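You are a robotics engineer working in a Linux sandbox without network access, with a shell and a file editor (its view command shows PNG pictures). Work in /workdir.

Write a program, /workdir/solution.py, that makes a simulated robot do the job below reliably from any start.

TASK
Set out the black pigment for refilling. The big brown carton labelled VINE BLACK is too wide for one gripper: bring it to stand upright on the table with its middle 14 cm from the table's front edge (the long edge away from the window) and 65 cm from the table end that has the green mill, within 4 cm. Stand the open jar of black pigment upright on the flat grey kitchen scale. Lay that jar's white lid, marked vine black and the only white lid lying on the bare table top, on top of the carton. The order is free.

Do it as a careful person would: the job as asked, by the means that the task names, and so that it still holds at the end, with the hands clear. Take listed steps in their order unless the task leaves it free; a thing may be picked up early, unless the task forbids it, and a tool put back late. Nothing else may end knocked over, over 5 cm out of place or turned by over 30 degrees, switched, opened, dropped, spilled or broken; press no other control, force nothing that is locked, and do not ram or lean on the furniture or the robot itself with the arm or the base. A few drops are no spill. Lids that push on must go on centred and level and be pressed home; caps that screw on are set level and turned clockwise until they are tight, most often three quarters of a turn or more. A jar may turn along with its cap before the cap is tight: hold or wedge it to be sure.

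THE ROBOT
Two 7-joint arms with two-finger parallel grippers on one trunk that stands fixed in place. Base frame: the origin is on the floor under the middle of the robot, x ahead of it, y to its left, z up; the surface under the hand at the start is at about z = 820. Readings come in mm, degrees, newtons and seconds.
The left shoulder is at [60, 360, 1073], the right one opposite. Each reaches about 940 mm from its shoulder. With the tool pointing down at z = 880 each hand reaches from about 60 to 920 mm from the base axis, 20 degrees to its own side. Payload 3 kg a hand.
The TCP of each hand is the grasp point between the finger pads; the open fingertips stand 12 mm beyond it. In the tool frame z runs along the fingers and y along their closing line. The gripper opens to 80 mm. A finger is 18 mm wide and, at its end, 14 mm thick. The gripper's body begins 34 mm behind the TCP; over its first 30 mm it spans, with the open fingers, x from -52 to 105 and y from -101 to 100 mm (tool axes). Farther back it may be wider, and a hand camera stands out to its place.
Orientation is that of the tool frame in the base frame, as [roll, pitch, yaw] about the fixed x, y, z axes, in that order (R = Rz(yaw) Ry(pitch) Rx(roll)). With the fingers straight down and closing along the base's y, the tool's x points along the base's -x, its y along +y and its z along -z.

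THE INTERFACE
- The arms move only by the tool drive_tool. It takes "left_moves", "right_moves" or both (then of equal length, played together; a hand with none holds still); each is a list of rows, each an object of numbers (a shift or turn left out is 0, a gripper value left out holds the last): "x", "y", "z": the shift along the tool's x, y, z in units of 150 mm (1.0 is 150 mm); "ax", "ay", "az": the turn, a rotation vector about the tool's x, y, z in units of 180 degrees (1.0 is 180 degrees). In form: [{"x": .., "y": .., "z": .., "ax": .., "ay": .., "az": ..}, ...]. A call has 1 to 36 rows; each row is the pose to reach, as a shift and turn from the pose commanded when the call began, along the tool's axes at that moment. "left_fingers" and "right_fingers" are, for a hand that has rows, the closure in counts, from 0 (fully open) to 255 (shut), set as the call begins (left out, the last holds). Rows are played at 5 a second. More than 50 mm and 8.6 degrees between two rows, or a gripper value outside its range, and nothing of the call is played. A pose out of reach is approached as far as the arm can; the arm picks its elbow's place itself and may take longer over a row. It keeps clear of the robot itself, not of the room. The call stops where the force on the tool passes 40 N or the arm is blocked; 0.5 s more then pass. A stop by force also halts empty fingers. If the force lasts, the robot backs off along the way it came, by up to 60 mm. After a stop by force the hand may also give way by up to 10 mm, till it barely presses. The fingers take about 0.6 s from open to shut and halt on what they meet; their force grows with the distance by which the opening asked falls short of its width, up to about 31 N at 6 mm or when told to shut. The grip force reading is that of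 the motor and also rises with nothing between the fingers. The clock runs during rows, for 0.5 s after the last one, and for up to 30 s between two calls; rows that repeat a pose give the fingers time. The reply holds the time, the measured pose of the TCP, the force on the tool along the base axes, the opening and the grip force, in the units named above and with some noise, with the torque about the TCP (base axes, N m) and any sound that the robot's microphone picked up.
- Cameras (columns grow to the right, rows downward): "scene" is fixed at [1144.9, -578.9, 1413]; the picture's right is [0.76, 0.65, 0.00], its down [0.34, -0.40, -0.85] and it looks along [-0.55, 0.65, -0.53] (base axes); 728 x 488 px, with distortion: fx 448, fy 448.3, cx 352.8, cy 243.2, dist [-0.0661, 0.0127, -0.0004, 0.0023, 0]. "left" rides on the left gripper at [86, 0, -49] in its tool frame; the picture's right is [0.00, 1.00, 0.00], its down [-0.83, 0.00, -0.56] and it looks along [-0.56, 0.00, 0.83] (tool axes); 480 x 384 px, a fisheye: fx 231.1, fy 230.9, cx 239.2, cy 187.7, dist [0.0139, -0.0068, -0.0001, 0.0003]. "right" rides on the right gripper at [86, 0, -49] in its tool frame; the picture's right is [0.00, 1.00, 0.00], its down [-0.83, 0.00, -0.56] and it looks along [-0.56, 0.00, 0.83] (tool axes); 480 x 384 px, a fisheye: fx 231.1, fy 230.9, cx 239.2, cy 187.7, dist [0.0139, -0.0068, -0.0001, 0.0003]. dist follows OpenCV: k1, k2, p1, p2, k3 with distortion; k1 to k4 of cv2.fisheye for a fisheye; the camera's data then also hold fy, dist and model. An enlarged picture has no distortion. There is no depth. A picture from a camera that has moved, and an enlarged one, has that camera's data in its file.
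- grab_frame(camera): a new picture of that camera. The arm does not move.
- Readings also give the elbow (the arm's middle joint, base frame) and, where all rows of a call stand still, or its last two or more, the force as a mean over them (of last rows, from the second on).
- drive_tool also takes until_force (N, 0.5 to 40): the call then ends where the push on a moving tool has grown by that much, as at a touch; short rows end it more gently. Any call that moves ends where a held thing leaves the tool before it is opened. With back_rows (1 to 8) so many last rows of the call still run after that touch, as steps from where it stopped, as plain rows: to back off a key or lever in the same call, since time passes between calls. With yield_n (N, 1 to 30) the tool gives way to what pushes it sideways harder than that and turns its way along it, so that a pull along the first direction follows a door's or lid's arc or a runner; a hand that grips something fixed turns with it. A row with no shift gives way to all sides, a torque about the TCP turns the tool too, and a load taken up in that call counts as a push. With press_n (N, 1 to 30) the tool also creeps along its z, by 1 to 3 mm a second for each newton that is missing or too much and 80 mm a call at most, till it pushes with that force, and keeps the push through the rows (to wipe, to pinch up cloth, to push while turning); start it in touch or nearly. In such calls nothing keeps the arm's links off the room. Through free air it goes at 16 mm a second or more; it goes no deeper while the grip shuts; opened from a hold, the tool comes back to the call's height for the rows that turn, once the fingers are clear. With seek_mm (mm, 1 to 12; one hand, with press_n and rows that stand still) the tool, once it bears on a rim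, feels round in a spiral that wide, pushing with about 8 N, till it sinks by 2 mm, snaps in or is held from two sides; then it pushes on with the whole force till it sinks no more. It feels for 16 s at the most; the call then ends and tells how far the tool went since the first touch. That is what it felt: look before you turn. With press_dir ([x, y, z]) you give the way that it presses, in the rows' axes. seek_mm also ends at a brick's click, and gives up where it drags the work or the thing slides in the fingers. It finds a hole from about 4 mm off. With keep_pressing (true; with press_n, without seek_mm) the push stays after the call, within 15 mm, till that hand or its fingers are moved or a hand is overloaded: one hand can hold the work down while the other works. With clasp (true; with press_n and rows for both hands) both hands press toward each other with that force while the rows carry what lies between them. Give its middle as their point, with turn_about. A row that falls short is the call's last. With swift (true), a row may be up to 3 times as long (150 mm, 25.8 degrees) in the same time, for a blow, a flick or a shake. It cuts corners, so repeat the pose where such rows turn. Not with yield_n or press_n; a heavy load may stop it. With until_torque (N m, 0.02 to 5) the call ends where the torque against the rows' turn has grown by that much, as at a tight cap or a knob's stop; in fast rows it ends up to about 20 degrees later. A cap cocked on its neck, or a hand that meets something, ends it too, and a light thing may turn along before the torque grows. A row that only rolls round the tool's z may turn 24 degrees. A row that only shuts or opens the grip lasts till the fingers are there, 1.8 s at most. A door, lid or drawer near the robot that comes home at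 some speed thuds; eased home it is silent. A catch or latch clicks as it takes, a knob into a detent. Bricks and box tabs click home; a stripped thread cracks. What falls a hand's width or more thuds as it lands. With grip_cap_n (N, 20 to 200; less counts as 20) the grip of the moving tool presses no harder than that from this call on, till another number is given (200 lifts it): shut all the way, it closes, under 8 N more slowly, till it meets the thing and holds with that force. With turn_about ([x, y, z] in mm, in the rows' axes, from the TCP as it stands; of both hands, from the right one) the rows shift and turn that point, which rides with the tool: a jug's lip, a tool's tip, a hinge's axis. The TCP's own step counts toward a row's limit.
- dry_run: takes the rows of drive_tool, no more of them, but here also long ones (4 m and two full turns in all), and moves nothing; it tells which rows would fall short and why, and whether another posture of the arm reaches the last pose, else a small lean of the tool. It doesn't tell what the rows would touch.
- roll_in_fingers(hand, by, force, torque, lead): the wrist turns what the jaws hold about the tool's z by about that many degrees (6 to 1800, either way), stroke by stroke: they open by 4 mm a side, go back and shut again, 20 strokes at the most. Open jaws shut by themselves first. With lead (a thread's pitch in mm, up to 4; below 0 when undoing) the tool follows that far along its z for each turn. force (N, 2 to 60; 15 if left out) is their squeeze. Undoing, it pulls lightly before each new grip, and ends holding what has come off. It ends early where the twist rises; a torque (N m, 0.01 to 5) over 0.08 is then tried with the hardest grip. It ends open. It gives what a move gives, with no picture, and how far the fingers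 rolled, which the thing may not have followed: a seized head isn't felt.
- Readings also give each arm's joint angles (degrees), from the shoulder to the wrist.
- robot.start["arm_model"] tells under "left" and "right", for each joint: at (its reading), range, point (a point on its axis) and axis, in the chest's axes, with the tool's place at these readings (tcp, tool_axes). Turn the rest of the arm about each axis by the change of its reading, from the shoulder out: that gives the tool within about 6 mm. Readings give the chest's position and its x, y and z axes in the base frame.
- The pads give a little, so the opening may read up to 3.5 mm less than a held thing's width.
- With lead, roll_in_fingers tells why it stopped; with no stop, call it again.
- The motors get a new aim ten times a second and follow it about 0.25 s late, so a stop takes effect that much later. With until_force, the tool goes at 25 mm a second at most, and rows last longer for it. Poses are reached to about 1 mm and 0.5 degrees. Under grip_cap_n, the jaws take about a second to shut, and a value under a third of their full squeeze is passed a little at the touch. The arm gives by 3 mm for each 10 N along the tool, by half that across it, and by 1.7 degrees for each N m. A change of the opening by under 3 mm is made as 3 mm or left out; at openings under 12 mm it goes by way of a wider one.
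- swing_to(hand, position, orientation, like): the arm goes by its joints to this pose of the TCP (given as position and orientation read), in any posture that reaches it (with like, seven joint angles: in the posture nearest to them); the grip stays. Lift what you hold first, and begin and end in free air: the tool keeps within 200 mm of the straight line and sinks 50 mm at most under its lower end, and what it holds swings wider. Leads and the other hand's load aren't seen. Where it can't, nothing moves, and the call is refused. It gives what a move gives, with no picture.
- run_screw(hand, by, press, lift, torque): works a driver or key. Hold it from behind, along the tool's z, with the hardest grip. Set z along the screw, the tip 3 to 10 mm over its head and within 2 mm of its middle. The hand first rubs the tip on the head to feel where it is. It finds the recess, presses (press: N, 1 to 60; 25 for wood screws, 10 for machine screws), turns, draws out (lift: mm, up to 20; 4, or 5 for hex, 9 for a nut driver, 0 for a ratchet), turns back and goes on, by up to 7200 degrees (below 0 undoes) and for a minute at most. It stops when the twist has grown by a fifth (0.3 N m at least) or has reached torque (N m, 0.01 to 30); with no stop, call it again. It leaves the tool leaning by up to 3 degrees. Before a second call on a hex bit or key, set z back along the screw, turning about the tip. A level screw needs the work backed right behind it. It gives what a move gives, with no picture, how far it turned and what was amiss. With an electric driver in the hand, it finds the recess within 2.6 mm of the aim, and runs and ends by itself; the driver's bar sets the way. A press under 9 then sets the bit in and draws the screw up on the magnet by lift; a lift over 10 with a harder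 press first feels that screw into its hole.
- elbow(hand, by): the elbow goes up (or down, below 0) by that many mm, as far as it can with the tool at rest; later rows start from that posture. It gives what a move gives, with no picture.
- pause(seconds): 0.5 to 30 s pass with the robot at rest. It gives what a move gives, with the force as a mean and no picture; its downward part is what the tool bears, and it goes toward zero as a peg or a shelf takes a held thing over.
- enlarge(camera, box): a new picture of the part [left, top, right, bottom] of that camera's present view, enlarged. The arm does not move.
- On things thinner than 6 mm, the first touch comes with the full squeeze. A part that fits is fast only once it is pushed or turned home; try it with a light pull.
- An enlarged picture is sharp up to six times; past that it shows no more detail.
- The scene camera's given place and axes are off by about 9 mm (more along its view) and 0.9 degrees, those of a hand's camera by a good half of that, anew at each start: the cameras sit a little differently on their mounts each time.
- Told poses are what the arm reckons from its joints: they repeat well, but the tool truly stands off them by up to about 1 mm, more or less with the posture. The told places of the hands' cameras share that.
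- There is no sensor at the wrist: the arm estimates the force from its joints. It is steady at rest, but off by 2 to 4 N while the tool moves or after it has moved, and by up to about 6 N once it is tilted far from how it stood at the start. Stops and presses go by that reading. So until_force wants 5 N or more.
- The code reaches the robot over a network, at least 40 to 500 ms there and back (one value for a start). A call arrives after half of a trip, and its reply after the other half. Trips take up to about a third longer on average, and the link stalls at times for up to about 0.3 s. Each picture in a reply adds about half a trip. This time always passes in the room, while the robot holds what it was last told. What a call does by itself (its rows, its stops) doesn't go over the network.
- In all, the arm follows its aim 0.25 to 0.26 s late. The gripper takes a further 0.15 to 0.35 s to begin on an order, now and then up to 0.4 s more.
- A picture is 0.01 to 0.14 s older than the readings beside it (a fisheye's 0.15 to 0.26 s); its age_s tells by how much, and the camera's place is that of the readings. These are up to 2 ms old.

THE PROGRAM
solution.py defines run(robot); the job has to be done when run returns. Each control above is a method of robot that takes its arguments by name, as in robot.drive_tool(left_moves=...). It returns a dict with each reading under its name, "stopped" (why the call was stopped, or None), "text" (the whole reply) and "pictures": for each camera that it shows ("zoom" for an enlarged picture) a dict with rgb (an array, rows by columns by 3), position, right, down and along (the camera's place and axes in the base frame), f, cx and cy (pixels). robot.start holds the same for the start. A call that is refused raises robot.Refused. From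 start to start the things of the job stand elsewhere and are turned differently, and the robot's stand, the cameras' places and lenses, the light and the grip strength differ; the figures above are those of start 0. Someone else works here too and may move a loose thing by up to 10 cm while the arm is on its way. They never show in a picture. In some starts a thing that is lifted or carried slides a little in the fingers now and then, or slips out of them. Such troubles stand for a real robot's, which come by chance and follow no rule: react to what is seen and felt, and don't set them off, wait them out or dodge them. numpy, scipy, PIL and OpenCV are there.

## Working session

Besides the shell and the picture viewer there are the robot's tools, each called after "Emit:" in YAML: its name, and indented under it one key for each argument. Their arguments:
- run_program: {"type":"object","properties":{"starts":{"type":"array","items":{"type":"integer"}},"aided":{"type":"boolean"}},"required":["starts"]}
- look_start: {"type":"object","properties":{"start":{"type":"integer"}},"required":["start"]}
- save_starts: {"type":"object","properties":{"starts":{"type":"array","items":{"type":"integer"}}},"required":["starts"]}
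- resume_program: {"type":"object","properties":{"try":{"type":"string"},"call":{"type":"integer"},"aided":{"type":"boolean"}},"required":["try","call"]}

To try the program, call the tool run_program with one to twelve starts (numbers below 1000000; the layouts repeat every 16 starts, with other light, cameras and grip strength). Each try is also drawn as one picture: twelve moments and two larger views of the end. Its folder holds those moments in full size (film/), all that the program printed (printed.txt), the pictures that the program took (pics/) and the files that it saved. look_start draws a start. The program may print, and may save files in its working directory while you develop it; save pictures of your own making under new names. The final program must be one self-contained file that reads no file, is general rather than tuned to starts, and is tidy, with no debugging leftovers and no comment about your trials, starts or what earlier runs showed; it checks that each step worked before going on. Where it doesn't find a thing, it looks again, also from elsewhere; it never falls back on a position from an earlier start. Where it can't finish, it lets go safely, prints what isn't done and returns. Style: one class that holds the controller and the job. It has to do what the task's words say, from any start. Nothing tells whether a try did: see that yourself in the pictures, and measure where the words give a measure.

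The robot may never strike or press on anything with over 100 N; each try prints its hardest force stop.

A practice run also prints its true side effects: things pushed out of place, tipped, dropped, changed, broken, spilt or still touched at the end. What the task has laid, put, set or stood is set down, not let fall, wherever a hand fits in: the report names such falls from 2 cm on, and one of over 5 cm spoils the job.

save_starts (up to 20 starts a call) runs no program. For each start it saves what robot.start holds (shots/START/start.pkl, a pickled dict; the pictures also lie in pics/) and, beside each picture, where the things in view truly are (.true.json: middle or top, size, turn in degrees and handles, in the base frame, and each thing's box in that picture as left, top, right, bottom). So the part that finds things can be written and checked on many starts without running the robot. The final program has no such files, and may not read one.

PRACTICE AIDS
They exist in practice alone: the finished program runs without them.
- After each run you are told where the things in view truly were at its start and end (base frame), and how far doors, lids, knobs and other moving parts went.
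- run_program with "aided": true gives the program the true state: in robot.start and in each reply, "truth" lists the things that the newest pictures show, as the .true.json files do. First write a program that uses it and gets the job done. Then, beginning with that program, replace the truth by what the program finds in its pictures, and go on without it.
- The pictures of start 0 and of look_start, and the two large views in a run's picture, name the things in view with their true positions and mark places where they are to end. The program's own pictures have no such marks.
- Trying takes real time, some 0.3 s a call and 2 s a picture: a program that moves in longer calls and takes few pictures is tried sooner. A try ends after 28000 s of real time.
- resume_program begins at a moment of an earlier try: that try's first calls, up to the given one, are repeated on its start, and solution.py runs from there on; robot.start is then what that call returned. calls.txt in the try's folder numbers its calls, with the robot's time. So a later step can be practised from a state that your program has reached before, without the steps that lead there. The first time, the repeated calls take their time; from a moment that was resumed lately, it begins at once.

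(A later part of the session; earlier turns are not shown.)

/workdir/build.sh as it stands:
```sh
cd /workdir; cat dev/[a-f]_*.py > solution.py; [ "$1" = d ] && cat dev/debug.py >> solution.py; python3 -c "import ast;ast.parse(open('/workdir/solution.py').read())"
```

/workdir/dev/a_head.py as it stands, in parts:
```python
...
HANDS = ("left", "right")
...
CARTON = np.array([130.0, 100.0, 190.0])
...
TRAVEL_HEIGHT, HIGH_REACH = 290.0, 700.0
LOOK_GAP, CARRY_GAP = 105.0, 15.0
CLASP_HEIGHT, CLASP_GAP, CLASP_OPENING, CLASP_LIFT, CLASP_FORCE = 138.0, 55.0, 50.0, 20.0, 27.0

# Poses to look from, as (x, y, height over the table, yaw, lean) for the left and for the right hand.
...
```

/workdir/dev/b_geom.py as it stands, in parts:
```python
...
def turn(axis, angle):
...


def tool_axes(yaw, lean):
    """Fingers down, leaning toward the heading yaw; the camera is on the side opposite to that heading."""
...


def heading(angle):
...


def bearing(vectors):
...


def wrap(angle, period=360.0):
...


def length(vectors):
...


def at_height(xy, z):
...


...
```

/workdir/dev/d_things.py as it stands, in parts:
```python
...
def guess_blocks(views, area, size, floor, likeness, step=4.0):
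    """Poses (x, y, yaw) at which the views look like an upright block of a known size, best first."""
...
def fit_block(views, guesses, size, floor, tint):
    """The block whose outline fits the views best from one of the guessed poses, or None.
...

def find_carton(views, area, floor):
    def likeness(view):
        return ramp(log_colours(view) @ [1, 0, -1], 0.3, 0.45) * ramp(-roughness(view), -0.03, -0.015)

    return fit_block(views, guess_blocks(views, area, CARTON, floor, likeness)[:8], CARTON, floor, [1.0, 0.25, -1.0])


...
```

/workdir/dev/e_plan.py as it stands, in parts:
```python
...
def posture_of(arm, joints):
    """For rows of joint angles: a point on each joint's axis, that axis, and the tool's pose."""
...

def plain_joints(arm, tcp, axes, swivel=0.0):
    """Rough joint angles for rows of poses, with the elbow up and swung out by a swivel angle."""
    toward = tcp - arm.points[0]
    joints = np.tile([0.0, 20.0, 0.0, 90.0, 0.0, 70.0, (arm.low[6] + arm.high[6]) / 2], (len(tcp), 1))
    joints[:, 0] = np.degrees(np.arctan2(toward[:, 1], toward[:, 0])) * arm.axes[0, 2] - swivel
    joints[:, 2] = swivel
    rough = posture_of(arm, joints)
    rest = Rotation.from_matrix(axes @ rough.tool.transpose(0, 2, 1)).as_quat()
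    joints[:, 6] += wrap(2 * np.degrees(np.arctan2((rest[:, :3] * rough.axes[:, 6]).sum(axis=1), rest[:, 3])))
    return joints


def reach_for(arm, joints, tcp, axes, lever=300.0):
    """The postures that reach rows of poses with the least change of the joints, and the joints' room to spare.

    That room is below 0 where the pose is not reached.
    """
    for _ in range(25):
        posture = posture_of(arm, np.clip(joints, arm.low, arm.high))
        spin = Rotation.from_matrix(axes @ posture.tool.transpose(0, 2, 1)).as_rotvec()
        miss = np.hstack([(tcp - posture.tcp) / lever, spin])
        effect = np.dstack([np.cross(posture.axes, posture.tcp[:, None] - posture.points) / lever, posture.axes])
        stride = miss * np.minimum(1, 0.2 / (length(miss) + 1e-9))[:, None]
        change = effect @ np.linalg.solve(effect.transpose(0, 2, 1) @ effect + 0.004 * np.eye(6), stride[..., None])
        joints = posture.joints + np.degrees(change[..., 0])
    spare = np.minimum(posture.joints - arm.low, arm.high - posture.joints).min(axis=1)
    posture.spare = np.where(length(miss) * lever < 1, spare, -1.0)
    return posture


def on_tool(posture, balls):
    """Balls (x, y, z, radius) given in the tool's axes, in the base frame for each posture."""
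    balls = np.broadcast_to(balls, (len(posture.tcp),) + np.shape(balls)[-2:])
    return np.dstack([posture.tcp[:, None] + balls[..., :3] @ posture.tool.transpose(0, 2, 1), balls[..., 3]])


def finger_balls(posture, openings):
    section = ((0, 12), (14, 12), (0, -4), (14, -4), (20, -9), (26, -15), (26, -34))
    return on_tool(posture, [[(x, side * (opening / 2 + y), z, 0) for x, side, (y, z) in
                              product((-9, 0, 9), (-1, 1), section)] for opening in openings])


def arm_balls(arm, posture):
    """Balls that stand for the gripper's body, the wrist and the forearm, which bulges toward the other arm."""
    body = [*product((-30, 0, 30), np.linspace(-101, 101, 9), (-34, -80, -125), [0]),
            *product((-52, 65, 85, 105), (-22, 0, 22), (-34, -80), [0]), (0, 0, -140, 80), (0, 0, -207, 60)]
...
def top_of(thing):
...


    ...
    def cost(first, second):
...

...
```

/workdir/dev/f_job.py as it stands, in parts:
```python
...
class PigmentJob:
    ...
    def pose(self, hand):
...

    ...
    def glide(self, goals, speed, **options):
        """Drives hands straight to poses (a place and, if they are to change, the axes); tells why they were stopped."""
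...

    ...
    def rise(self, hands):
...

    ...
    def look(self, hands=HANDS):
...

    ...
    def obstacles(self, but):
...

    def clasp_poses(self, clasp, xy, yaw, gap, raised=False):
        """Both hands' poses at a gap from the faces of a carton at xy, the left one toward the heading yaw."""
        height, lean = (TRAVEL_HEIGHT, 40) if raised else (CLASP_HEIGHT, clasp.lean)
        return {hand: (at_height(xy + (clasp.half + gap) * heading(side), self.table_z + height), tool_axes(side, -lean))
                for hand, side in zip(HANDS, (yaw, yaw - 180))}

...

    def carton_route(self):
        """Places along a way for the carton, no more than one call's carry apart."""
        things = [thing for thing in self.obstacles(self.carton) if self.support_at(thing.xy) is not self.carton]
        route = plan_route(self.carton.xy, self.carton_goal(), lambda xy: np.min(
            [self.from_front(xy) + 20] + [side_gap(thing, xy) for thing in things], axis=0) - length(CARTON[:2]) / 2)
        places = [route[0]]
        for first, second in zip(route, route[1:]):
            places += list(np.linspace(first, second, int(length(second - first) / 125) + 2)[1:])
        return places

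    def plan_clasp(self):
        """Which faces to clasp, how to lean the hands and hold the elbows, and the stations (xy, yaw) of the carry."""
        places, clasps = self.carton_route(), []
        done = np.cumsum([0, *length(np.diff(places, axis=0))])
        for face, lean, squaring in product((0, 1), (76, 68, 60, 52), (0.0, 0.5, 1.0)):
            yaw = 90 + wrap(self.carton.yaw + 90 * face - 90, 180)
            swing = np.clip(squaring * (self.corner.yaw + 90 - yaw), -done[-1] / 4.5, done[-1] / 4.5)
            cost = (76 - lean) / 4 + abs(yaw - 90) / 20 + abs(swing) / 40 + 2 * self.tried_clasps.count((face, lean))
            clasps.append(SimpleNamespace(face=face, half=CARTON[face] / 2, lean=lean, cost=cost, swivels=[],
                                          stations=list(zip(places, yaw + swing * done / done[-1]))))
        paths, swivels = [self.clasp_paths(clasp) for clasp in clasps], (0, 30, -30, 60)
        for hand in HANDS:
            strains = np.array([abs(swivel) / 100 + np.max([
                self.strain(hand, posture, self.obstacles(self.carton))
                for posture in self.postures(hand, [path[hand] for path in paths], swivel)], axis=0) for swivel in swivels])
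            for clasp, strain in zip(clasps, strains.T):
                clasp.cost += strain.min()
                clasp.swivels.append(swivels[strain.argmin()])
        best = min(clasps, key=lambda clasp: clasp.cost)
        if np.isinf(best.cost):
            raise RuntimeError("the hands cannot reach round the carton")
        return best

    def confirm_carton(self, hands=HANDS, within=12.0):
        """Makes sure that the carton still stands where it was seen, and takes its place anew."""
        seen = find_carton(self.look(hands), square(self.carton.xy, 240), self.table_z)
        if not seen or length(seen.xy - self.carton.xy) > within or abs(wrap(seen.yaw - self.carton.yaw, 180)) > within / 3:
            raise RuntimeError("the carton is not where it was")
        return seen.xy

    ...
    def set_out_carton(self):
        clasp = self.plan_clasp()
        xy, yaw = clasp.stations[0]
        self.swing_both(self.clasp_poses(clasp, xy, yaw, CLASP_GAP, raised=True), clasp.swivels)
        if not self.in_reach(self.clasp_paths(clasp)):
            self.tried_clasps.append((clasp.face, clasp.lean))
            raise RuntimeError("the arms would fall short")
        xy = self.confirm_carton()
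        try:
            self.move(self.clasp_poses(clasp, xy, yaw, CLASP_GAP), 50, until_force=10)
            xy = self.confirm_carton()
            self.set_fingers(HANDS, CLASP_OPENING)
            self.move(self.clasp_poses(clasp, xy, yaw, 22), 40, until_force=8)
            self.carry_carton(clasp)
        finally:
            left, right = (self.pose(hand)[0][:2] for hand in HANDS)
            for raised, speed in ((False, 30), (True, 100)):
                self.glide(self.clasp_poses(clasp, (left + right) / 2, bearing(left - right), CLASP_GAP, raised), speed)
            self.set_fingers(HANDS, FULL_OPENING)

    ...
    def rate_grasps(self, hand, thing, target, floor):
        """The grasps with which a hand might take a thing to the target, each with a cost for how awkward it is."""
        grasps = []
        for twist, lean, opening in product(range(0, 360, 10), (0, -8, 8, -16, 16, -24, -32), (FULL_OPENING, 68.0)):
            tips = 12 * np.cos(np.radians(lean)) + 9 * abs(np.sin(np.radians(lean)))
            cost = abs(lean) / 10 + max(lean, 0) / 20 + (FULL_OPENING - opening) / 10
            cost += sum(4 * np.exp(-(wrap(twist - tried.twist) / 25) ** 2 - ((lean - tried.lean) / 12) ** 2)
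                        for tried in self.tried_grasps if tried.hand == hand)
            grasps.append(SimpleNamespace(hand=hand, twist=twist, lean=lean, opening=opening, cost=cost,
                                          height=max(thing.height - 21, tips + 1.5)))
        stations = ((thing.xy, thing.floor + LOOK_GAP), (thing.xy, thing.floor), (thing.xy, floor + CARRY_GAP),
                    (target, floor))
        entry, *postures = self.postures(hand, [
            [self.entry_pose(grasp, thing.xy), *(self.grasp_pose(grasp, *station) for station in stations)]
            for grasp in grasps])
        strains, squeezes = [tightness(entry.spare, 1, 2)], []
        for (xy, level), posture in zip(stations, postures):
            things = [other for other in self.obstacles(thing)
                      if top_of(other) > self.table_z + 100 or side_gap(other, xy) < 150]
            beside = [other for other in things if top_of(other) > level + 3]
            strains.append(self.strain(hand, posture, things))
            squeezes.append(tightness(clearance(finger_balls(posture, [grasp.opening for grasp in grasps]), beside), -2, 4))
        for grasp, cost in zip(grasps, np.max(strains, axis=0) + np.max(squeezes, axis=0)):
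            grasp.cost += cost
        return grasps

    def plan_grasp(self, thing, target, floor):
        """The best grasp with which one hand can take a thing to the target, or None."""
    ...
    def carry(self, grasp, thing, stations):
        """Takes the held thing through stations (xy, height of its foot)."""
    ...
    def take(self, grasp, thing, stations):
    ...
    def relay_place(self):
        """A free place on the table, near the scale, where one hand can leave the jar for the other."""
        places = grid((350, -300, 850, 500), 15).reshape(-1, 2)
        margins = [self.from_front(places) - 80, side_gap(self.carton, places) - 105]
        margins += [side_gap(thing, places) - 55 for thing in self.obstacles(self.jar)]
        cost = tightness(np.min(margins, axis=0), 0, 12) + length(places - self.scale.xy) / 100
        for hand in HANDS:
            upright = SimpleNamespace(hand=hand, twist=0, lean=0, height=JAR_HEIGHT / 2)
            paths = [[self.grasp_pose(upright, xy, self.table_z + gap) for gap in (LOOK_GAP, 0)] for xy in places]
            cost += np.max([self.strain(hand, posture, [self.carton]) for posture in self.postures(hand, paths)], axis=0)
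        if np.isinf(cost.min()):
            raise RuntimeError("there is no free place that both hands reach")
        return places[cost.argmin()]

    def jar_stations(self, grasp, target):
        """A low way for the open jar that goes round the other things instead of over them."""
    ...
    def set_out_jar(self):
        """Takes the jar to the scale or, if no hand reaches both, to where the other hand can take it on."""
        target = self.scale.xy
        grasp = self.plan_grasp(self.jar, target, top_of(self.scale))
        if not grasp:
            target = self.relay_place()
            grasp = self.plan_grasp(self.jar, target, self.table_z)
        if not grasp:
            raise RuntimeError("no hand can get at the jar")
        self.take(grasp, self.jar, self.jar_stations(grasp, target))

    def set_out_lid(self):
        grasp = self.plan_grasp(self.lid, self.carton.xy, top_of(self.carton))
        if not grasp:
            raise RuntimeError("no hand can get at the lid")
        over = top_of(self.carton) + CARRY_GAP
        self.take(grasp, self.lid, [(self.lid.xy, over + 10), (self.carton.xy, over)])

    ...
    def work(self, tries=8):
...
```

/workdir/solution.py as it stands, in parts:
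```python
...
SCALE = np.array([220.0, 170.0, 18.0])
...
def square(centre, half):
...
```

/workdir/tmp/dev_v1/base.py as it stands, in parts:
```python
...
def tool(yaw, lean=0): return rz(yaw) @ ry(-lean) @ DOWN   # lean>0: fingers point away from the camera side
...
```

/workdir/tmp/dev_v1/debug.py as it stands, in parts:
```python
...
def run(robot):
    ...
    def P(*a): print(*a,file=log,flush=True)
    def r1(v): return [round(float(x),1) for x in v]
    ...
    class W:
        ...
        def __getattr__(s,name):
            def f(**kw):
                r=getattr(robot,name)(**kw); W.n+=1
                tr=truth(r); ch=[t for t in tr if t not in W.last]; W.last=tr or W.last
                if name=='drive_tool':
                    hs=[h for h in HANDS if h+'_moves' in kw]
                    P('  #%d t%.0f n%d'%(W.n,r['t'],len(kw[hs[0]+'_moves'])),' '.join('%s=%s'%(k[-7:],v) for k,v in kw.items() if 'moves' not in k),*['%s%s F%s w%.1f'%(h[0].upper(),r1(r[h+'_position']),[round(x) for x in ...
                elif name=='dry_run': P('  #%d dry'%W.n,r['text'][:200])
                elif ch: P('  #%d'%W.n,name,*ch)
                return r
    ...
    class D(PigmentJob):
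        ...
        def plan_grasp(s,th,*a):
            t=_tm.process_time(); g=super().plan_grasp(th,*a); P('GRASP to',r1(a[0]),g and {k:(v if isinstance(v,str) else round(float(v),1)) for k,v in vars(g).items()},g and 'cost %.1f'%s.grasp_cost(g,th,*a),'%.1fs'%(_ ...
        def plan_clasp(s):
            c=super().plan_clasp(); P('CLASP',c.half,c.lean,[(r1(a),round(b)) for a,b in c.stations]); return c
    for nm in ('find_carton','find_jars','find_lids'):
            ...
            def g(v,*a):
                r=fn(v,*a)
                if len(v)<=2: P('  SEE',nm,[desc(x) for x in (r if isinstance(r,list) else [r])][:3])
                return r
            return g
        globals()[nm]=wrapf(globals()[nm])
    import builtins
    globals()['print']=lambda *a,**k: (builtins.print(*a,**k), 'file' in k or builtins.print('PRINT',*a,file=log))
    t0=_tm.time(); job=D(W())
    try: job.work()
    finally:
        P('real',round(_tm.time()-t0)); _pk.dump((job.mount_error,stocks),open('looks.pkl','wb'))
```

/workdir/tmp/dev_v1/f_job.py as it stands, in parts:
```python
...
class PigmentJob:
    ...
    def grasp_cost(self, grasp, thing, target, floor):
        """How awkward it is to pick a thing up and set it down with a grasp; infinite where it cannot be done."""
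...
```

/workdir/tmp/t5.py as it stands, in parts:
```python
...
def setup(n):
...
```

```bash
cd /workdir && python3 - <<'EOF'
def cut(s,a,b,new):
    i=s.index(a); j=s.index(b,i); return s[:i]+new+s[j:]
s=open('dev/e_plan.py').read()
s=cut(s,"def plain_joints(","def on_tool(",'''def reach_for(arm, joints, tcp, axes, lever=300.0):
    """The postures that reach rows of poses with the least change of the joints, and the joints' room to spare.

    That room is below 0 where the pose cannot be reached so.
    """
    for _ in range(25):
        posture = posture_of(arm, joints)
        spin = Rotation.from_matrix(axes @ posture.tool.transpose(0, 2, 1)).as_rotvec()
        miss = np.hstack([(tcp - posture.tcp) / lever, spin])
        effect = np.dstack([np.cross(posture.axes, posture.tcp[:, None] - posture.points) / lever, posture.axes])
        stride = miss * np.minimum(1, 0.2 / (length(miss) + 1e-9))[:, None]
        change = effect @ np.linalg.solve(effect.transpose(0, 2, 1) @ effect + 0.004 * np.eye(6), stride[..., None])
        joints = joints + np.degrees(change[..., 0])
        joints[:, 3] = np.maximum(joints[:, 3], arm.low[3])
    spare = np.minimum(posture.joints - arm.low, arm.high - posture.joints).min(axis=1)
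    posture.spare = np.where(length(miss) * lever < 1, spare, -1.0)
    return posture


def plain_joints(arm, tcp, axes, swivel):
    """Joint angles for rows of poses, with the elbow up and swung out by about the swivel angle."""
    toward, middle = tcp - arm.points[0], (arm.low[6] + arm.high[6]) / 2
    joints = np.tile([0.0, 20.0, swivel, 90.0, 0.0, 70.0, middle], (len(tcp), 1))
    joints[:, 0] = -arm.side * bearing(toward) - swivel
    rough = posture_of(arm, joints)
    rest = Rotation.from_matrix(axes @ rough.tool.transpose(0, 2, 1)).as_quat()
    joints[:, 6] += 2 * np.degrees(np.arctan2((rest[:, :3] * rough.axes[:, 6]).sum(axis=1), rest[:, 3]))
    joints = reach_for(arm, joints, tcp, axes).joints
    joints[:, 6] = middle + wrap(joints[:, 6] - middle)
    return joints


''')
open('dev/e_plan.py','w').write(s)
s=open('dev/f_job.py').read()
s=cut(s,"    def clasp_poses(","    def carton_route(",'''    def clasp_poses(self, clasp, xy, yaw, gap=CLASP_GAP, height=CLASP_HEIGHT):
        """Both hands' poses at a gap from the faces of a carton at xy, the left one toward the heading yaw."""
        return {hand: (at_height(xy + (clasp.half + gap) * heading(side), self.table_z + height),
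                       tool_axes(side, -clasp.lean)) for hand, side in zip(HANDS, (yaw, yaw - 180))}

    def clasp_paths(self, clasp):
        first, last = clasp.stations[0], clasp.stations[-1]
        steps = [(*first, CLASP_GAP, TRAVEL_HEIGHT), first, *((*station, 15) for station in clasp.stations),
                 last, (*last, CLASP_GAP, TRAVEL_HEIGHT)]
        poses = [self.clasp_poses(clasp, *step) for step in steps]
        return {hand: [pose[hand] for pose in poses] for hand in HANDS}

''')
s=s.replace("self.clasp_poses(clasp, xy, yaw, CLASP_GAP, raised=True)","self.clasp_poses(clasp, xy, yaw, height=TRAVEL_HEIGHT)").replace("self.clasp_poses(clasp, xy, yaw, CLASP_GAP), 50","self.clasp_poses(clasp, xy, yaw), 50")
s=s.replace('''            for raised, speed in ((False, 30), (True, 100)):
                self.glide(self.clasp_poses(clasp, (left + right) / 2, bearing(left - right), CLASP_GAP, raised), speed)
''','''            self.glide(self.clasp_poses(clasp, (left + right) / 2, bearing(left - right), height=height), 30)
            self.rise(HANDS)
''').replace('''            left, right = (self.pose(hand)[0][:2] for hand in HANDS)
''','''            left, right = (self.pose(hand)[0][:2] for hand in HANDS)
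            height = self.pose("left")[0][2] - self.table_z
''')
s=s.replace("(0, -8, 8, -16, 16, -24, -32)","(0, -8, 8, -16, 16, -24)")
s=s.replace("+ length(places - self.scale.xy) / 100","+ (length(places - self.jar.xy) + 1.5 * length(places - self.scale.xy)) / 50")
s=cut(s,"        target = self.scale.xy\n","    def set_out_lid(",'''        target = self.scale.xy
        grasp = self.plan_grasp(self.jar, target, top_of(self.scale))
        if not grasp or grasp.cost > RELAY_COST:
            relay = self.relay_place()
            easier = length(relay - self.jar.xy) > 40 and self.plan_grasp(self.jar, relay, self.table_z)
            if easier and (not grasp or easier.cost + RELAY_COST < grasp.cost):
                grasp, target = easier, relay
        if not grasp:
            raise RuntimeError("no hand can get at the jar")
        self.take(grasp, self.jar, self.jar_stations(grasp, target))

''')
s=s.replace('''        if np.isinf(cost.min()):
            raise RuntimeError("there is no free place that both hands reach")
        return places[cost.argmin()]''','''        return places[cost.argmin()] if np.isfinite(cost.min()) else self.jar.xy''')
open('dev/f_job.py','w').write(s)
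s=open('dev/a_head.py').read()
s=s.replace("LOOK_GAP, CARRY_GAP = 105.0, 15.0\n","LOOK_GAP, CARRY_GAP = 105.0, 15.0\nRELAY_COST = 3.0\n")
open('dev/a_head.py','w').write(s)
EOF
time python3 tmp/t5.py
```

```text
0 carton [607 -27] 48 face 0 lean 76 [60, 0] yaw 48>48 c4.4 | lid l/320/16/80 c3.7 | direct None relay [235. 870.] l/280/0/80 c0.6 4 | r/30/0/80 c0.3 [[337, 738], [340, 729], [340, 729], [379, 636]] 6s
1 carton [546 235] 29 face 1 lean 76 [0, 0] yaw 119>104 c1.9 | lid r/30/0/80 c0.9 | direct None relay [270. 845.] l/350/0/68 c8.8 4 | r/340/0/80 c0.2 [[324, 773], [338, 732], [338, 732], [372, 641]] 7s
2 carton [555 122] 55 face 0 lean 68 [0, 0] yaw 55>55 c5.5 | lid l/100/-8/80 c1.2 | direct None relay [255. 855.] l/60/0/80 c0.2 4 | r/10/0/80 c0.4 [[345, 735], [346, 730], [346, 730], [387, 621]] 7s
3 carton [580 195] -10 face 1 lean 76 [0, 0] yaw 80>80 c0.5 | lid l/320/16/80 c3.7 | direct None relay [265. 840.] l/70/0/80 c0.0 3 | r/10/0/80 c0.3 [[337, 744], [342, 730], [342, 730], [379, 630]] 6s
4 carton [520 218] 89 face 0 lean 76 [0, 0] yaw 89>89 c0.1 | lid l/100/-8/80 c1.2 | direct None relay [375. 765.] l/120/-24/80 c3.7 6 | r/180/0/80 c1.1 [[382, 725], [382, 725], [405, 603]] 8s
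5 carton [553  85] -12 face 1 lean 76 [0, 0] yaw 78>84 c0.8 | lid l/80/-8/80 c0.9 | direct l/320/16/80 c13.2 relay [410. 765.] l/80/-8/80 c1.7 5 | r/60/0/80 c0.1 [[408, 725], [408, 725], [404, 591]] 7s
6 carton [569 288] 50 the hands cannot reach round the carton | lid l/100/-8/80 c1.2 | direct None relay [375. 765.] l/240/0/80 c0.9 4 | r/270/0/80 c1.1 [[386, 727], [386, 727], [423, 609]] 7s
7 carton [558  70] -56 face 0 lean 76 [0, 0] yaw 124>107 c2.4 | lid l/100/-8/80 c1.2 | direct None relay [360. 765.] l/230/0/80 c0.4 4 | r/180/0/80 c0.3 [[368, 726], [368, 726], [396, 597]] 7s
8 carton [490  82] 12 face 1 lean 76 [0, 0] yaw 102>102 c0.7 | lid l/80/-8/80 c0.9 | direct l/320/16/80 c14.5 relay [395. 765.] l/80/-8/80 c1.4 5 | r/70/0/80 c0.2 [[396, 725], [396, 725], [401, 591]] 7s
9 carton [606  67] -3 face 1 lean 76 [0, 0] yaw 87>87 c0.2 | lid l/320/16/80 c4.2 | direct None relay [265. 840.] l/60/0/80 c0.3 4 | r/340/0/80 c0.3 [[331, 756], [341, 729], [341, 729], [373, 648]] 6s
10 carton [585  92] -63 face 0 lean 76 [0, 0] yaw 117>117 c1.5 | lid l/320/0/80 c0.9 | direct None relay [360. 765.] l/320/0/80 c0.2 5 | r/80/0/80 c0.2 [[369, 726], [369, 726], [402, 603]] 7s
11 carton [589 308] -78 face 0 lean 76 [0, 0] yaw 102>102 c0.6 | lid l/110/-24/80 c2.9 | direct None relay [190. 880.] l/320/0/80 c0.7 3 | r/260/0/80 c0.8 [[280, 814], [328, 729], [328, 729], [346, 700]] 7s
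12 carton [606  87] -57 face 0 lean 76 [0, 0] yaw 123>106 c2.1 | lid l/90/-8/80 c0.9 | direct None relay [225. 880.] l/270/0/80 c0.4 3 | r/20/0/80 c0.1 [[315, 778], [337, 729], [337, 729], [393, 610]] 7s
13 carton [504  70] -23 face 1 lean 76 [0, 0] yaw 67>67 c1.3 | lid l/80/-8/80 c0.9 | direct None relay [270. 835.] l/70/0/80 c0.3 3 | r/340/0/80 c0.3 [[354, 727], [354, 727], [354, 727], [396, 625]] 7s
14 carton [557  56] -30 face 1 lean 76 [0, 0] yaw 60>60 c1.9 | lid l/90/-8/80 c0.9 | direct None relay [285. 820.] l/290/0/80 c1.3 4 | r/40/0/80 c0.5 [[346, 729], [346, 729], [375, 688], [399, 598]] 7s
15 carton [560 174] 25 face 1 lean 76 [0, 0] yaw 115>115 c1.3 | lid l/100/-8/80 c1.2 | direct None relay [255. 855.] l/290/0/80 c1.7 4 | r/330/0/80 c0.3 [[321, 771], [337, 730], [337, 730], [381, 627]] 7s
real	1m52.278s
user	1m50.909s
sys	0m1.544s
```

```bash
cd /workdir && python3 - <<'EOF'
def cut(s,a,b,new):
    i=s.index(a); j=s.index(b,i); return s[:i]+new+s[j:]
s=open('dev/f_job.py').read()
s=s.replace('''                       tool_axes(side, -clasp.lean)) for hand, side in zip(HANDS, (yaw, yaw - 180))}''','''                       tool_axes(side, -clasp.lean) @ turn("z", clasp.roll[hand]))
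                for hand, side in zip(HANDS, (yaw, yaw - 180))}''')
s=cut(s,"    def plan_clasp(","    def confirm_carton(",'''    def choose_stances(self, hand, clasps):
        """Gives each clasp the swivel of a hand's elbow and the roll (camera up or down) that strain it least."""
        stances, strains = list(product((0, 180), (0, 40, -40))), []
        for roll, swivel in stances:
            for clasp in clasps:
                clasp.roll[hand] = roll
            postures = self.postures(hand, [self.clasp_paths(clasp)[hand] for clasp in clasps], swivel)
            worst = np.max([self.strain(hand, posture, self.obstacles(self.carton)) for posture in postures], axis=0)
            strains.append(worst + roll / 90 + abs(swivel) / 100)
        for clasp, strain in zip(clasps, np.transpose(strains)):
            clasp.cost += strain.min()
            clasp.roll[hand], clasp.swivel[hand] = stances[strain.argmin()]

    def plan_clasp(self):
        """Which faces to clasp, how to hold the hands and the elbows, and the stations (xy, yaw) of the carry."""
        places, clasps = self.carton_route(), []
        done = np.cumsum([0, *length(np.diff(places, axis=0))])
        for face, lean, squaring in product((0, 1), (76, 68, 60, 52), (0.0, 0.5, 1.0)):
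            yaw = 90 + wrap(self.carton.yaw + 90 * face - 90, 180)
            swing = np.clip(squaring * (self.corner.yaw + 90 - yaw), -done[-1] / 4.5, done[-1] / 4.5)
            cost = (76 - lean) / 3 + abs(yaw - 90) / 20 + abs(swing) / 40 + 2 * self.tried_clasps.count((face, lean))
            clasps.append(SimpleNamespace(face=face, half=CARTON[face] / 2, lean=lean, cost=cost,
                                          roll=dict.fromkeys(HANDS, 0), swivel={},
                                          stations=list(zip(places, yaw + swing * done / done[-1]))))
        for hand in HANDS:
            self.choose_stances(hand, clasps)
        best = min(clasps, key=lambda clasp: clasp.cost)
        if np.isinf(best.cost):
            raise RuntimeError("the hands cannot reach round the carton")
        return best

''')
s=s.replace("clasp.swivels)","[clasp.swivel[hand] for hand in HANDS])")
open('dev/f_job.py','w').write(s)
EOF
cat > tmp/t13.py <<'EOF'
__name__='x'; exec(open('/workdir/tmp/t5.py').read())
def d(j):
    try:
        c=j.plan_clasp(); return '%d>%d/%d%s c%.0f'%(c.stations[0][1],c.stations[-1][1],c.lean,''.join(h[0].upper() for h in HANDS if c.roll[h]),c.cost)
    except RuntimeError: return '---'
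if sys.argv[1]=='a':
    for n in (0,2,6,14): j=setup(n); print(n,d(j),j.corner.xy)
for n,pts in (((0,((520,-20),(700,-20),(700,130),(520,400),(690,400),(610,310))),) if sys.argv[1]=='a' else ((5,((410,-130),(410,100),(410,400),(500,200),(590,380),(590,0),(490,310))),)):
    for xy in pts:
        j=setup(n); j.carton.xy=np.array(xy,float); print(n,xy,end=' ')
        for yaw in (0,20,35,45,55,70):
            j.carton.yaw=yaw; print('|',d(j),end=' ')
        print(flush=True)
EOF
export OMP_NUM_THREADS=1; (python3 tmp/t13.py a > tmp/o1 & python3 tmp/t13.py b > tmp/o2; wait); cat tmp/o1 tmp/o2
```

```text
0 48>48/76 c4 [ 430. -750.]
2 55>55/68 c6 [ 380. -750.]
6 50>90/52R c15 [ 380. -750.]
14 60>60/76 c2 [ 380. -700.]
0 (520, -20) | 90>90/76 c0 | 110>110/76 c1 | 125>107/76 c3 | 45>45/60 c11 | 55>55/76 c2 | 70>70/76 c1 
0 (700, -20) | 90>90/76 c0 | 110>110/76 c1 | --- | --- | --- | 70>70/76 c1 
0 (700, 130) | 90>90/76 c0 | 110>110/76 c1 | --- | --- | --- | 70>70/76 c1 
0 (520, 400) | 90>90/76 c0 | 110>110/76 c1 | --- | --- | 55>90/52R c13 | 70>70/60 c7 
0 (690, 400) | --- | --- | --- | --- | --- | --- 
0 (610, 310) | 90>90/76 c0 | 110>110/76 c1 | --- | --- | 55>72/52R c13 | 70>70/76 c1 
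5 (410, -130) | 90>90/76 c0 | 110>110/76 c2 | --- | --- | 145>145/76 c5 | 160>160/76 c4 
5 (410, 100) | 90>90/76 c0 | 110>110/68 c18 | --- | --- | 55>72/52 c16 | 70>80/76 c2 
5 (410, 400) | 90>90/76 c0 | 110>100/76 c2 | 125>90/76 c4 | 135>90/76 c10 | --- | 70>80/52R c12 
5 (500, 200) | 90>90/76 c0 | 110>110/76 c1 | 125>107/76 c6 | 135>112/76 c14 | 55>72/52 c14 | 70>80/76 c1 
5 (590, 380) | 90>90/76 c0 | 110>110/76 c5 | --- | --- | 55>90/52R c14 | 70>80/76 c2 
5 (590, 0) | 90>90/76 c0 | 110>110/76 c1 | 125>107/76 c2 | 45>67/76 c10 | 55>90/76 c3 | 70>80/76 c1 
5 (490, 310) | 90>90/76 c0 | 110>110/76 c1 | 125>90/76 c3 | 135>112/76 c12 | --- | 70>70/76 c2 
```

```bash
cd /workdir && python3 - <<'EOF'
s=open('dev/f_job.py').read()
s=s.replace("(76, 68, 60, 52)","(76, 64, 52, 40, 28)").replace("cost = (76 - lean) / 3 +","cost = (76 - lean) / 15 +")
s=s.replace("strains.append(worst + roll / 90 + abs(swivel) / 100)","""cameras_meet = [roll == 0 and clasp.lean < 50 for clasp in clasps]
            strains.append(np.where(cameras_meet, np.inf, worst + roll / 360 + abs(swivel) / 100))""")
open('dev/f_job.py','w').write(s)
s=open('dev/a_head.py').read()
s=s.replace("138.0, 55.0, 50.0, 20.0, 27.0","151.0, 55.0, 50.0, 20.0, 28.0")
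open('dev/a_head.py','w').write(s)
EOF
export OMP_NUM_THREADS=1; (python3 tmp/t13.py a > tmp/o1 & python3 tmp/t13.py b > tmp/o2; wait); cat tmp/o1 tmp/o2
```

```text
0 48>48/64 c4 [ 430. -750.]
2 55>72/64 c4 [ 380. -750.]
6 50>50/40LR c6 [ 380. -750.]
14 60>60/76 c2 [ 380. -700.]
0 (520, -20) | 90>90/76 c0 | 110>110/76 c1 | 125>125/64 c3 | 45>45/52 c5 | 55>55/76 c2 | 70>70/76 c1 
0 (700, -20) | 90>90/76 c0 | 110>110/76 c1 | --- | --- | --- | 70>70/76 c1 
0 (700, 130) | 90>90/76 c0 | 110>110/76 c1 | --- | --- | --- | 70>70/76 c1 
0 (520, 400) | 90>90/76 c0 | 110>110/76 c1 | 35>62/40LR c7 | 45>67/40LR c6 | 55>72/52R c5 | 70>70/64 c2 
0 (690, 400) | --- | --- | --- | --- | --- | --- 
0 (610, 310) | 90>90/76 c0 | 110>110/76 c1 | 35>62/28LR c8 | 45>45/28LR c7 | 55>72/52R c5 | 70>70/76 c1 
5 (410, -130) | 90>90/76 c0 | 110>110/76 c2 | 125>125/28LR c6 | 135>135/40LR c6 | 145>145/64 c4 | 160>160/76 c4 
5 (410, 100) | 90>90/76 c0 | 20>68/28LR c10 | 35>83/28LR c9 | 45>90/28LR c8 | 55>72/52 c6 | 70>80/76 c2 
5 (410, 400) | 90>90/76 c0 | 110>100/76 c2 | 125>90/76 c4 | 45>90/40LR c7 | 55>90/40LR c6 | 70>80/52R c4 
5 (500, 200) | 90>90/76 c0 | 110>110/76 c1 | 125>107/76 c6 | 45>90/28LR c8 | 55>90/40LR c6 | 70>80/76 c1 
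5 (590, 380) | 90>90/76 c0 | 110>110/76 c4 | 35>90/28LR c8 | 45>90/28LR c8 | 55>90/52R c6 | 70>80/76 c2 
5 (590, 0) | 90>90/76 c0 | 110>110/76 c1 | 125>107/76 c2 | 135>112/52 c5 | 55>90/76 c3 | 70>80/76 c1 
5 (490, 310) | 90>90/76 c0 | 110>110/76 c1 | 125>90/76 c4 | 45>90/40LR c7 | 55>90/40LR c6 | 70>80/64 c2 
```

```bash
cd /workdir && python3 - <<'EOF'
def cut(s,a,b,new):
    i=s.index(a); j=s.index(b,i); return s[:i]+new+s[j:]
s=open('dev/d_things.py').read()
s=s.replace("def find_carton(views, area, floor):","def find_carton(views, area, floor, last_seen=None):")
s=s.replace("    return fit_block(views, guess_blocks(views, area, CARTON, floor, likeness)[:8], CARTON, floor, [1.0, 0.25, -1.0])",
"""    guesses = guess_blocks(views, area, CARTON, floor, likeness)[:8]
    if last_seen:
        guesses.append(np.array([*last_seen.xy, last_seen.yaw]))
    return fit_block(views, guesses, CARTON, floor, [1.0, 0.25, -1.0])""")
open('dev/d_things.py','w').write(s)
s=open('dev/f_job.py').read()
s=s.replace("def confirm_carton(self, hands=HANDS, within=12.0)","def confirm_carton(self, within=12.0)").replace("self.look(hands), square(self.carton.xy, 240), self.table_z)","self.look(), square(self.carton.xy, 240), self.table_z, self.carton)")
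open('dev/f_job.py','w').write(s)
s=open('dev/debug.py').read()
s=s.replace("elif name=='dry_run'","elif name=='swing_to': h=kw['hand']; P('  #%d t%.0f swing'%(W.n,r['t']),h[0].upper(),r1(r[h+'_position']),'dq',[round(a-b) for a,b in zip(r[h+'_joint angles'],kw['like'])],r['stopped'] or '',*ch)\n                elif name=='dry_run'")
s=s.replace("r=getattr(robot,name)(**kw); W.n+=1","try: r=getattr(robot,name)(**kw); W.n+=1\n                except robot.Refused as e: P('  REFUSED',name,kw.get('hand'),kw.get('position'),e); raise")
s=s.replace(",g and 'cost %.1f'%s.grasp_cost(g,th,*a)","")
s=s.replace("P('CLASP',c.half,c.lean,","P('CLASP',c.half,c.lean,c.roll,c.swivel,round(c.cost,1),")
s=s.replace("    t0=_tm.time(); job=D(W())\n    try: job.work()","""    class F(D):
        def survey(s):
            s.T={}; s.note(robot.start); return []
        def note(s,r):
            T={}
            for t in r['truth']: T.setdefault(t['name'],t)
            s.T.update(T)
        def look_round(s): s.note(s.readings); s.take_stock([])
        def take_stock(s,v):
            T=s.T; z=820.; s.corner=SimpleNamespace(xy=np.array(T['table front']['top'][:2])-[125,1000],yaw=0.)
            rnd=lambda c,r,h:SimpleNamespace(xy=np.array(c[:2],float),floor=z if c[2]<850 else c[2]-h/2,radius=r,height=h)
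            s.carton=SimpleNamespace(xy=np.array(T['stock carton']['centre'][:2]),yaw=wrap(T['stock carton']['yaw'],180),size=CARTON,floor=z)
            s.scale=SimpleNamespace(xy=s.corner.xy+[385,580],yaw=-3.,size=SCALE,floor=z)
            s.jar=s.lid=None; return True
        def confirm_carton(s):
            try: super().confirm_carton()
            except RuntimeError as e: P('  (would fail)',e)
            s.note(s.readings); xy=np.array(s.T['stock carton']['centre'][:2])
            if length(xy-s.carton.xy)>10: raise RuntimeError('moved')
            return xy
    t0=_tm.time(); job=(F if MODE=='fast' else D)(W())
    try: job.work(TRIES)""")
open('dev/debug.py','w').write(s)
open('build.sh','w').write('''cd /workdir; cat dev/[a-f]_*.py > solution.py
if [ -n "$1" ]; then cat dev/debug.py >> solution.py; echo "MODE='$1'; TRIES=${2:-4}" >> solution.py; fi
python3 -c "import ast;ast.parse(open('/workdir/solution.py').read())"
''')
EOF
bash build.sh fast 2; python3 -m pyflakes solution.py 2>&1 | head
```

```text
python3.13: No module named pyflakes
```

Emit:
run_program:
  starts: [6,2]
  aided: true

```text
start 6: the program ran to its end; ended at 83 s after 40 calls; force stops 0; side effects: none; picture: runs/011_start6/film.png
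truly, at the start (base frame, mm): stock carton middle [569.0, 288.0, 915.0], turned -130.0 degrees; table front top [505.0, 250.0, 820.0], turned -90.0 degrees; pigment jar middle [799.0, 452.0, 843.0], turned 161.0 degrees; kitchen scale pan top [783.0, -171.0, 838.0], turned -93.0 degrees; jar lid middle [750.0, 10.0, 825.0], turned -90.0 degrees; kitchen scale tare button middle [676.0, -220.0, 839.0], slid to -0.0 (shut 0.0, open 2.0); kitchen scale middle [765.0, -170.0, 829.0], turned -93.0 degrees; teaspoon middle [760.0, -315.0, 827.0], turned 2.0 degrees
truly, at the end (base frame, mm): stock carton middle [509.0, 121.0, 915.0], turned -125.0 degrees; table front top [505.0, 250.0, 820.0], turned -90.0 degrees; pigment jar middle [799.0, 452.0, 843.0], turned 161.0 degrees; kitchen scale pan top [783.0, -171.0, 838.0], turned -93.0 degrees; jar lid middle [750.0, 10.0, 825.0], turned -90.0 degrees; pigment jar middle [710.0, 213.0, 843.0], turned 85.0 degrees; pigment jar middle [748.0, 171.0, 843.0], turned 170.0 degrees; pigment jar middle [744.0, 260.0, 843.0], turned -70.0 degrees; pigment jar middle [780.0, 217.0, 843.0], turned -110.0 degrees; pigment jar middle [752.0, 321.0, 843.0], turned -170.0 degrees; pigment jar middle [788.0, 132.0, 843.0], turned -50.0 degrees; pigment jar middle [797.0, 278.0, 843.0], turned -80.0 degrees; pigment jar middle [821.0, 178.0, 843.0], turned -70.0 degrees; pigment jar middle [835.0, 233.0, 843.0], turned -150.0 degrees; pigment jar middle [808.0, 336.0, 843.0], turned 170.0 degrees; pigment jar middle [852.0, 132.0, 843.0], turned 10.0 degrees
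truly, parts that move: kitchen scale tare button slides from 0 (shut) to 2 (open) mm: -0 at the start, -0 to -0 on the way, -0 at the end
The carton has slid down between the hands.
The carton has slid down between the hands.
Not done: the carton at its place; the lid on the carton; the jar on the scale

start 2: the program ran to its end; ended at 54 s after 22 calls; force stops 0; side effects: none; picture: runs/011_start2/film.png
truly, at the start (base frame, mm): stock carton middle [555.0, 122.0, 915.0], turned -125.0 degrees; table front top [505.0, 250.0, 820.0], turned -90.0 degrees; pigment jar middle [729.0, 465.0, 843.0], turned 18.0 degrees; kitchen scale pan top [783.0, -171.0, 838.0], turned -93.0 degrees; jar lid middle [750.0, 10.0, 825.0], turned -90.0 degrees; kitchen scale tare button middle [676.0, -221.0, 839.0], slid to -0.0 (shut 0.0, open 2.0); pigment jar middle [710.0, 213.0, 843.0], turned 85.0 degrees; pigment jar middle [744.0, 260.0, 843.0], turned -70.0 degrees; pigment jar middle [752.0, 321.0, 843.0], turned -170.0 degrees
truly, at the end (base frame, mm): stock carton middle [515.0, -98.0, 915.0], turned -107.0 degrees; table front top [505.0, 250.0, 820.0], turned -90.0 degrees; pigment jar middle [729.0, 465.0, 843.0], turned 18.0 degrees; kitchen scale pan top [783.0, -171.0, 838.0], turned -93.0 degrees; jar lid middle [750.0, 10.0, 825.0], turned -90.0 degrees; kitchen scale tare button middle [676.0, -221.0, 839.0], slid to -0.0 (shut 0.0, open 2.0); pigment jar middle [748.0, 171.0, 843.0], turned 170.0 degrees; pigment jar middle [710.0, 213.0, 843.0], turned 85.0 degrees; pigment jar middle [788.0, 132.0, 843.0], turned -50.0 degrees; kitchen scale middle [765.0, -170.0, 829.0], turned -93.0 degrees; pigment jar middle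 [780.0, 217.0, 843.0], turned -110.0 degrees; pigment jar middle [744.0, 260.0, 843.0], turned -70.0 degrees; teaspoon middle [760.0, -315.0, 827.0], turned 2.0 degrees; pigment jar middle [821.0, 178.0, 843.0], turned -70.0 degrees; pigment jar middle [852.0, 131.0, 843.0], turned 10.0 degrees; mortar middle [750.0, -450.0, 865.0], turned -90.0 degrees
truly, parts that move: kitchen scale tare button slides from 0 (shut) to 2 (open) mm: -0 at the start, -0 to -0 on the way, -0 at the end
Not done: the lid on the carton; the jar on the scale
```

```bash
cd /workdir; for d in runs/011_*; do echo $d; cut -c1-250 $d/log.txt | head -60; done
```

```text
runs/011_start2
CLASP 65.0 64 {'left': 0, 'right': 0} {'left': 0, 'right': 0} 3.7 [([555.0, 122.0], 55), ([537.5, 11.0], 64), ([520.0, -100.0], 72)]
  #1 t3 swing L [623.8, 220.6, 1109.9] dq [0, 0, 0, 0, 0, 0, 0]  carton [555, 122, 915] y-125 t0 jar [729, 465, 843] y18 t0 lid [750, 10, 825] y-90 t0
  #2 t7 swing R [486.1, 23.9, 1109.9] dq [-3, 0, 3, 0, 0, 0, 0] 
  #3 dry every row is in reach
  SEE find_carton ['[555.6, 122.0] z820 s0.79 y54.6']
  #7 t16 n19 l_force=10 L[624.2, 220.6, 971.5] F[-1, -1, -1] w80.1 R[486.4, 23.5, 971.0] F[-1, 1, 3] w80.1 
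  SEE find_carton [None]
  (would fail) the carton is not where it was
  #11 t21 n6 fingers=96 fingers=96 L[624.1, 220.4, 970.7] F[-1, -1, -1] w49.9 R[486.3, 23.6, 971.1] F[-1, 1, 3] w49.9 
  #12 t24 n10 l_force=8 L[605.2, 193.2, 971.1] F[-1, -1, -2] w49.9 R[505.0, 50.9, 970.3] F[-2, 1, 2] w49.9 
  #13 t26 n6 clasp=True press_n=8 L[601.1, 187.4, 971.2] F[3, 6, -1] w49.7 R[508.9, 56.6, 970.5] F[-10, -6, 4] w50.2 
  #14 t28 n6 clasp=True press_n=28.0 L[601.1, 188.2, 971.3] F[16, 19, -3] w49.7 R[509.6, 56.8, 970.8] F[-24, -24, 8] w50.2  carton [556, 122, 915] y-125 t0
  #15 t30 n9 clasp=True press_n=28.0 L[601.3, 189.3, 988.3] F[19, 20, -10] w49.7 R[510.7, 57.8, 982.4] F[-20, -19, -9] w50.2  carton [558, 126, 929] y-124 t2
  #16 t36 n27 clasp=True press_n=28.0 L[571.3, 83.9, 989.4] F[16, 23, -9] w49.9 R[503.5, -60.7, 981.1] F[-19, -22, -9] w50.7  carton [533, 18, 925] y-115 t8
  #17 t42 n26 clasp=True press_n=28.0 L[541.8, -22.8, 992.0] F[14, 25, -8] w49.7 R[498.1, -175.9, 980.9] F[-16, -24, -6] w50.7  carton [514, -92, 926] y-106 t9
  #18 t44 n6 clasp=True press_n=28.0 L[542.0, -21.1, 991.0] F[12, 28, -1] w49.7 R[498.5, -174.1, 981.1] F[-16, -22, 3] w50.7  carton [514, -91, 925] y-106 t9
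  #19 t46 n6 clasp=True press_n=3 L[536.2, -22.5, 989.1] F[2, 6, -4] w49.9 R[498.3, -177.9, 980.8] F[-1, -1, 2] w49.9  carton [515, -99, 916] y-107 t1
  #20 t49 n12  L[543.6, 13.6, 990.6] F[1, -2, 1] w49.9 R[489.3, -217.2, 989.4] F[-2, 2, 4] w49.9  carton [515, -98, 915] y-107 t0
  #21 t52 n10  L[543.5, 13.4, 1109.7] F[-1, -2, -2] w49.9 R[488.4, -216.2, 1109.7] F[-1, 2, 2] w49.9 
  #22 t54 n6 fingers=0 fingers=0 L[543.5, 13.4, 1109.6] F[-1, -2, -2] w80.1 R[488.4, -216.2, 1109.7] F[-1, 2, 2] w80.1 
PRINT Not done: the lid on the carton; the jar on the scale
real 65
runs/011_start6
CLASP 65.0 40 {'left': 180, 'right': 180} {'left': 0, 'right': 0} 6.2 [([569.0, 288.0], 50), ([556.8, 191.0], 50), ([544.5, 94.0], 50), ([532.2, -3.0], 50), ([520.0, -100.0], 50)]
  #1 t6 swing L [646.2, 379.9, 1110.2] dq [-1, 0, 2, 0, -1, 0, 0]  carton [569, 288, 915] y-130 t0 jar [799, 452, 843] y161 t0 lid [750, 10, 825] y-90 t0
  #2 t8 swing R [492.0, 196.3, 1109.8] dq [-2, 0, 2, 0, -1, 0, 1] 
  #3 dry every row is in reach
  SEE find_carton [None]
  (would fail) the carton is not where it was
  #7 t16 n19 l_force=10 L[645.8, 379.6, 970.4] F[-2, 0, -1] w80.0 R[491.6, 195.9, 971.6] F[1, -1, 3] w80.0 
  SEE find_carton [None]
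  (would fail) the carton is not where it was
  #11 t20 n6 fingers=96 fingers=96 L[645.9, 379.7, 970.5] F[-2, 0, -1] w50.0 R[491.5, 196.0, 971.7] F[-1, -1, 2] w50.0 
  #12 t22 n10 l_force=8 L[625.0, 354.6, 971.4] F[-1, 0, -1] w50.0 R[513.1, 221.1, 970.4] F[0, -3, 3] w50.0 
  #13 t24 n6 clasp=True press_n=8 L[619.0, 349.8, 971.6] F[3, 5, -2] w50.0 R[518.0, 226.6, 970.3] F[-9, -9, 2] w50.0 
  #14 t26 n6 clasp=True press_n=28.0 L[618.5, 352.3, 974.0] F[16, 19, -2] w50.0 R[519.0, 228.4, 968.2] F[-22, -26, 2] w50.0  carton [570, 289, 915] y-130 t0
  #15 t28 n9 clasp=True press_n=28.0 L[618.7, 352.8, 993.4] F[16, 21, -4] w50.0 R[519.1, 228.8, 987.4] F[-20, -24, -1] w50.0  carton [571, 290, 915] y-130 t0
  #16 t34 n23 clasp=True press_n=28.0 L[606.6, 254.8, 995.3] F[16, 26, -2] w50.4 R[507.1, 132.3, 988.0] F[-17, -18, 3] w50.0  carton [537, 211, 915] y-131 t0
PRINT The carton has slid down between the hands.
  #17 t35 n6 clasp=True press_n=3 L[607.1, 252.1, 994.1] F[0, 7, 2] w50.4 R[506.3, 127.9, 989.0] F[0, 1, 2] w50.0  carton [537, 208, 915] y-131 t0
  #18 t38 n12  L[631.2, 280.0, 992.7] F[-2, -2, -2] w50.0 R[480.8, 96.9, 994.3] F[1, 1, 2] w50.0 
  #19 t41 n9  L[630.1, 280.5, 1109.6] F[0, -1, -2] w50.0 R[480.6, 96.6, 1110.1] F[0, 0, 1] w50.0 
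  #20 t43 n6 fingers=0 fingers=0 L[630.0, 280.4, 1109.6] F[0, -1, -2] w80.0 R[480.6, 96.5, 1110.1] F[0, 0, 1] w80.0 
CLASP 65.0 40 {'left': 180, 'right': 180} {'left': 0, 'right': 0} 6.2 [([537.0, 208.0], 49), ([531.3, 105.3], 56), ([525.7, 2.7], 63), ([520.0, -100.0], 70)]
  #21 t45 swing L [615.3, 298.0, 1110.1] dq [0, 0, 0, 0, 0, 0, 0] 
  #22 t47 swing R [458.3, 117.5, 1109.6] dq [-4, 0, 4, 0, 0, 0, 0] 
  #23 dry every row is in reach
  SEE find_carton ['[541.0, 210.7] z820 s0.70 y49.7']
  #27 t56 n19 l_force=10 L[615.7, 299.8, 971.0] F[-2, -1, 0] w80.0 R[458.0, 117.2, 971.6] F[1, -1, 3] w80.0 
  SEE find_carton ['[539.7, 208.7] z820 s0.66 y50.4']
  #31 t59 n6 fingers=96 fingers=96 L[615.8, 299.7, 971.1] F[-2, -2, 0] w50.0 R[458.0, 117.2, 971.6] F[1, -1, 3] w50.0 
  #32 t62 n10 l_force=8 L[594.6, 273.4, 971.3] F[-2, -1, -2] w50.0 R[480.3, 142.6, 971.2] F[0, 0, 2] w50.0 
  #33 t64 n6 clasp=True press_n=8 L[589.2, 268.1, 971.5] F[4, 5, -2] w50.0 R[485.1, 147.7, 970.4] F[-6, -8, 2] w50.0 
  #34 t65 n6 clasp=True press_n=28.0 L[588.9, 270.5, 974.0] F[17, 19, -1] w50.0 R[486.2, 149.4, 968.5] F[-21, -24, 2] w50.0  carton [539, 209, 915] y-131 t0
  #35 t68 n9 clasp=True press_n=28.0 L[589.2, 271.4, 993.5] F[18, 21, -4] w50.0 R[486.3, 150.0, 988.1] F[-19, -22, 1] w50.0  carton [539, 210, 915] y-131 t0
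  #36 t73 n25 clasp=True press_n=28.0 L[574.9, 174.5, 994.7] F[14, 28, -1] w50.4 R[489.8, 41.6, 986.8] F[-17, -19, 3] w50.4  carton [510, 124, 915] y-125 t0
PRINT The carton has slid down between the hands.
  #37 t75 n6 clasp=True press_n=3 L[574.6, 172.0, 993.0] F[2, 6, -2] w50.0 R[487.7, 37.5, 989.3] F[-1, 2, 2] w50.0  carton [509, 121, 915] y-125 t0
  #38 t78 n12  L[594.6, 202.4, 992.0] F[-2, -2, -1] w50.0 R[465.4, 3.8, 992.2] F[0, 1, 3] w50.0 
  #39 t80 n9  L[594.1, 201.2, 1110.6] F[-2, -2, -2] w50.0 R[465.5, 3.6, 1111.0] F[0, -1, 1] w50.0 
  #40 t83 n6 fingers=0 fingers=0 L[594.1, 201.4, 1110.6] F[-2, -2, -2] w80.0 R[465.5, 3.7, 1111.0] F[0, -1, 1] w80.0 
PRINT Not done: the carton at its place; the lid on the carton; the jar on the scale
real 98
```

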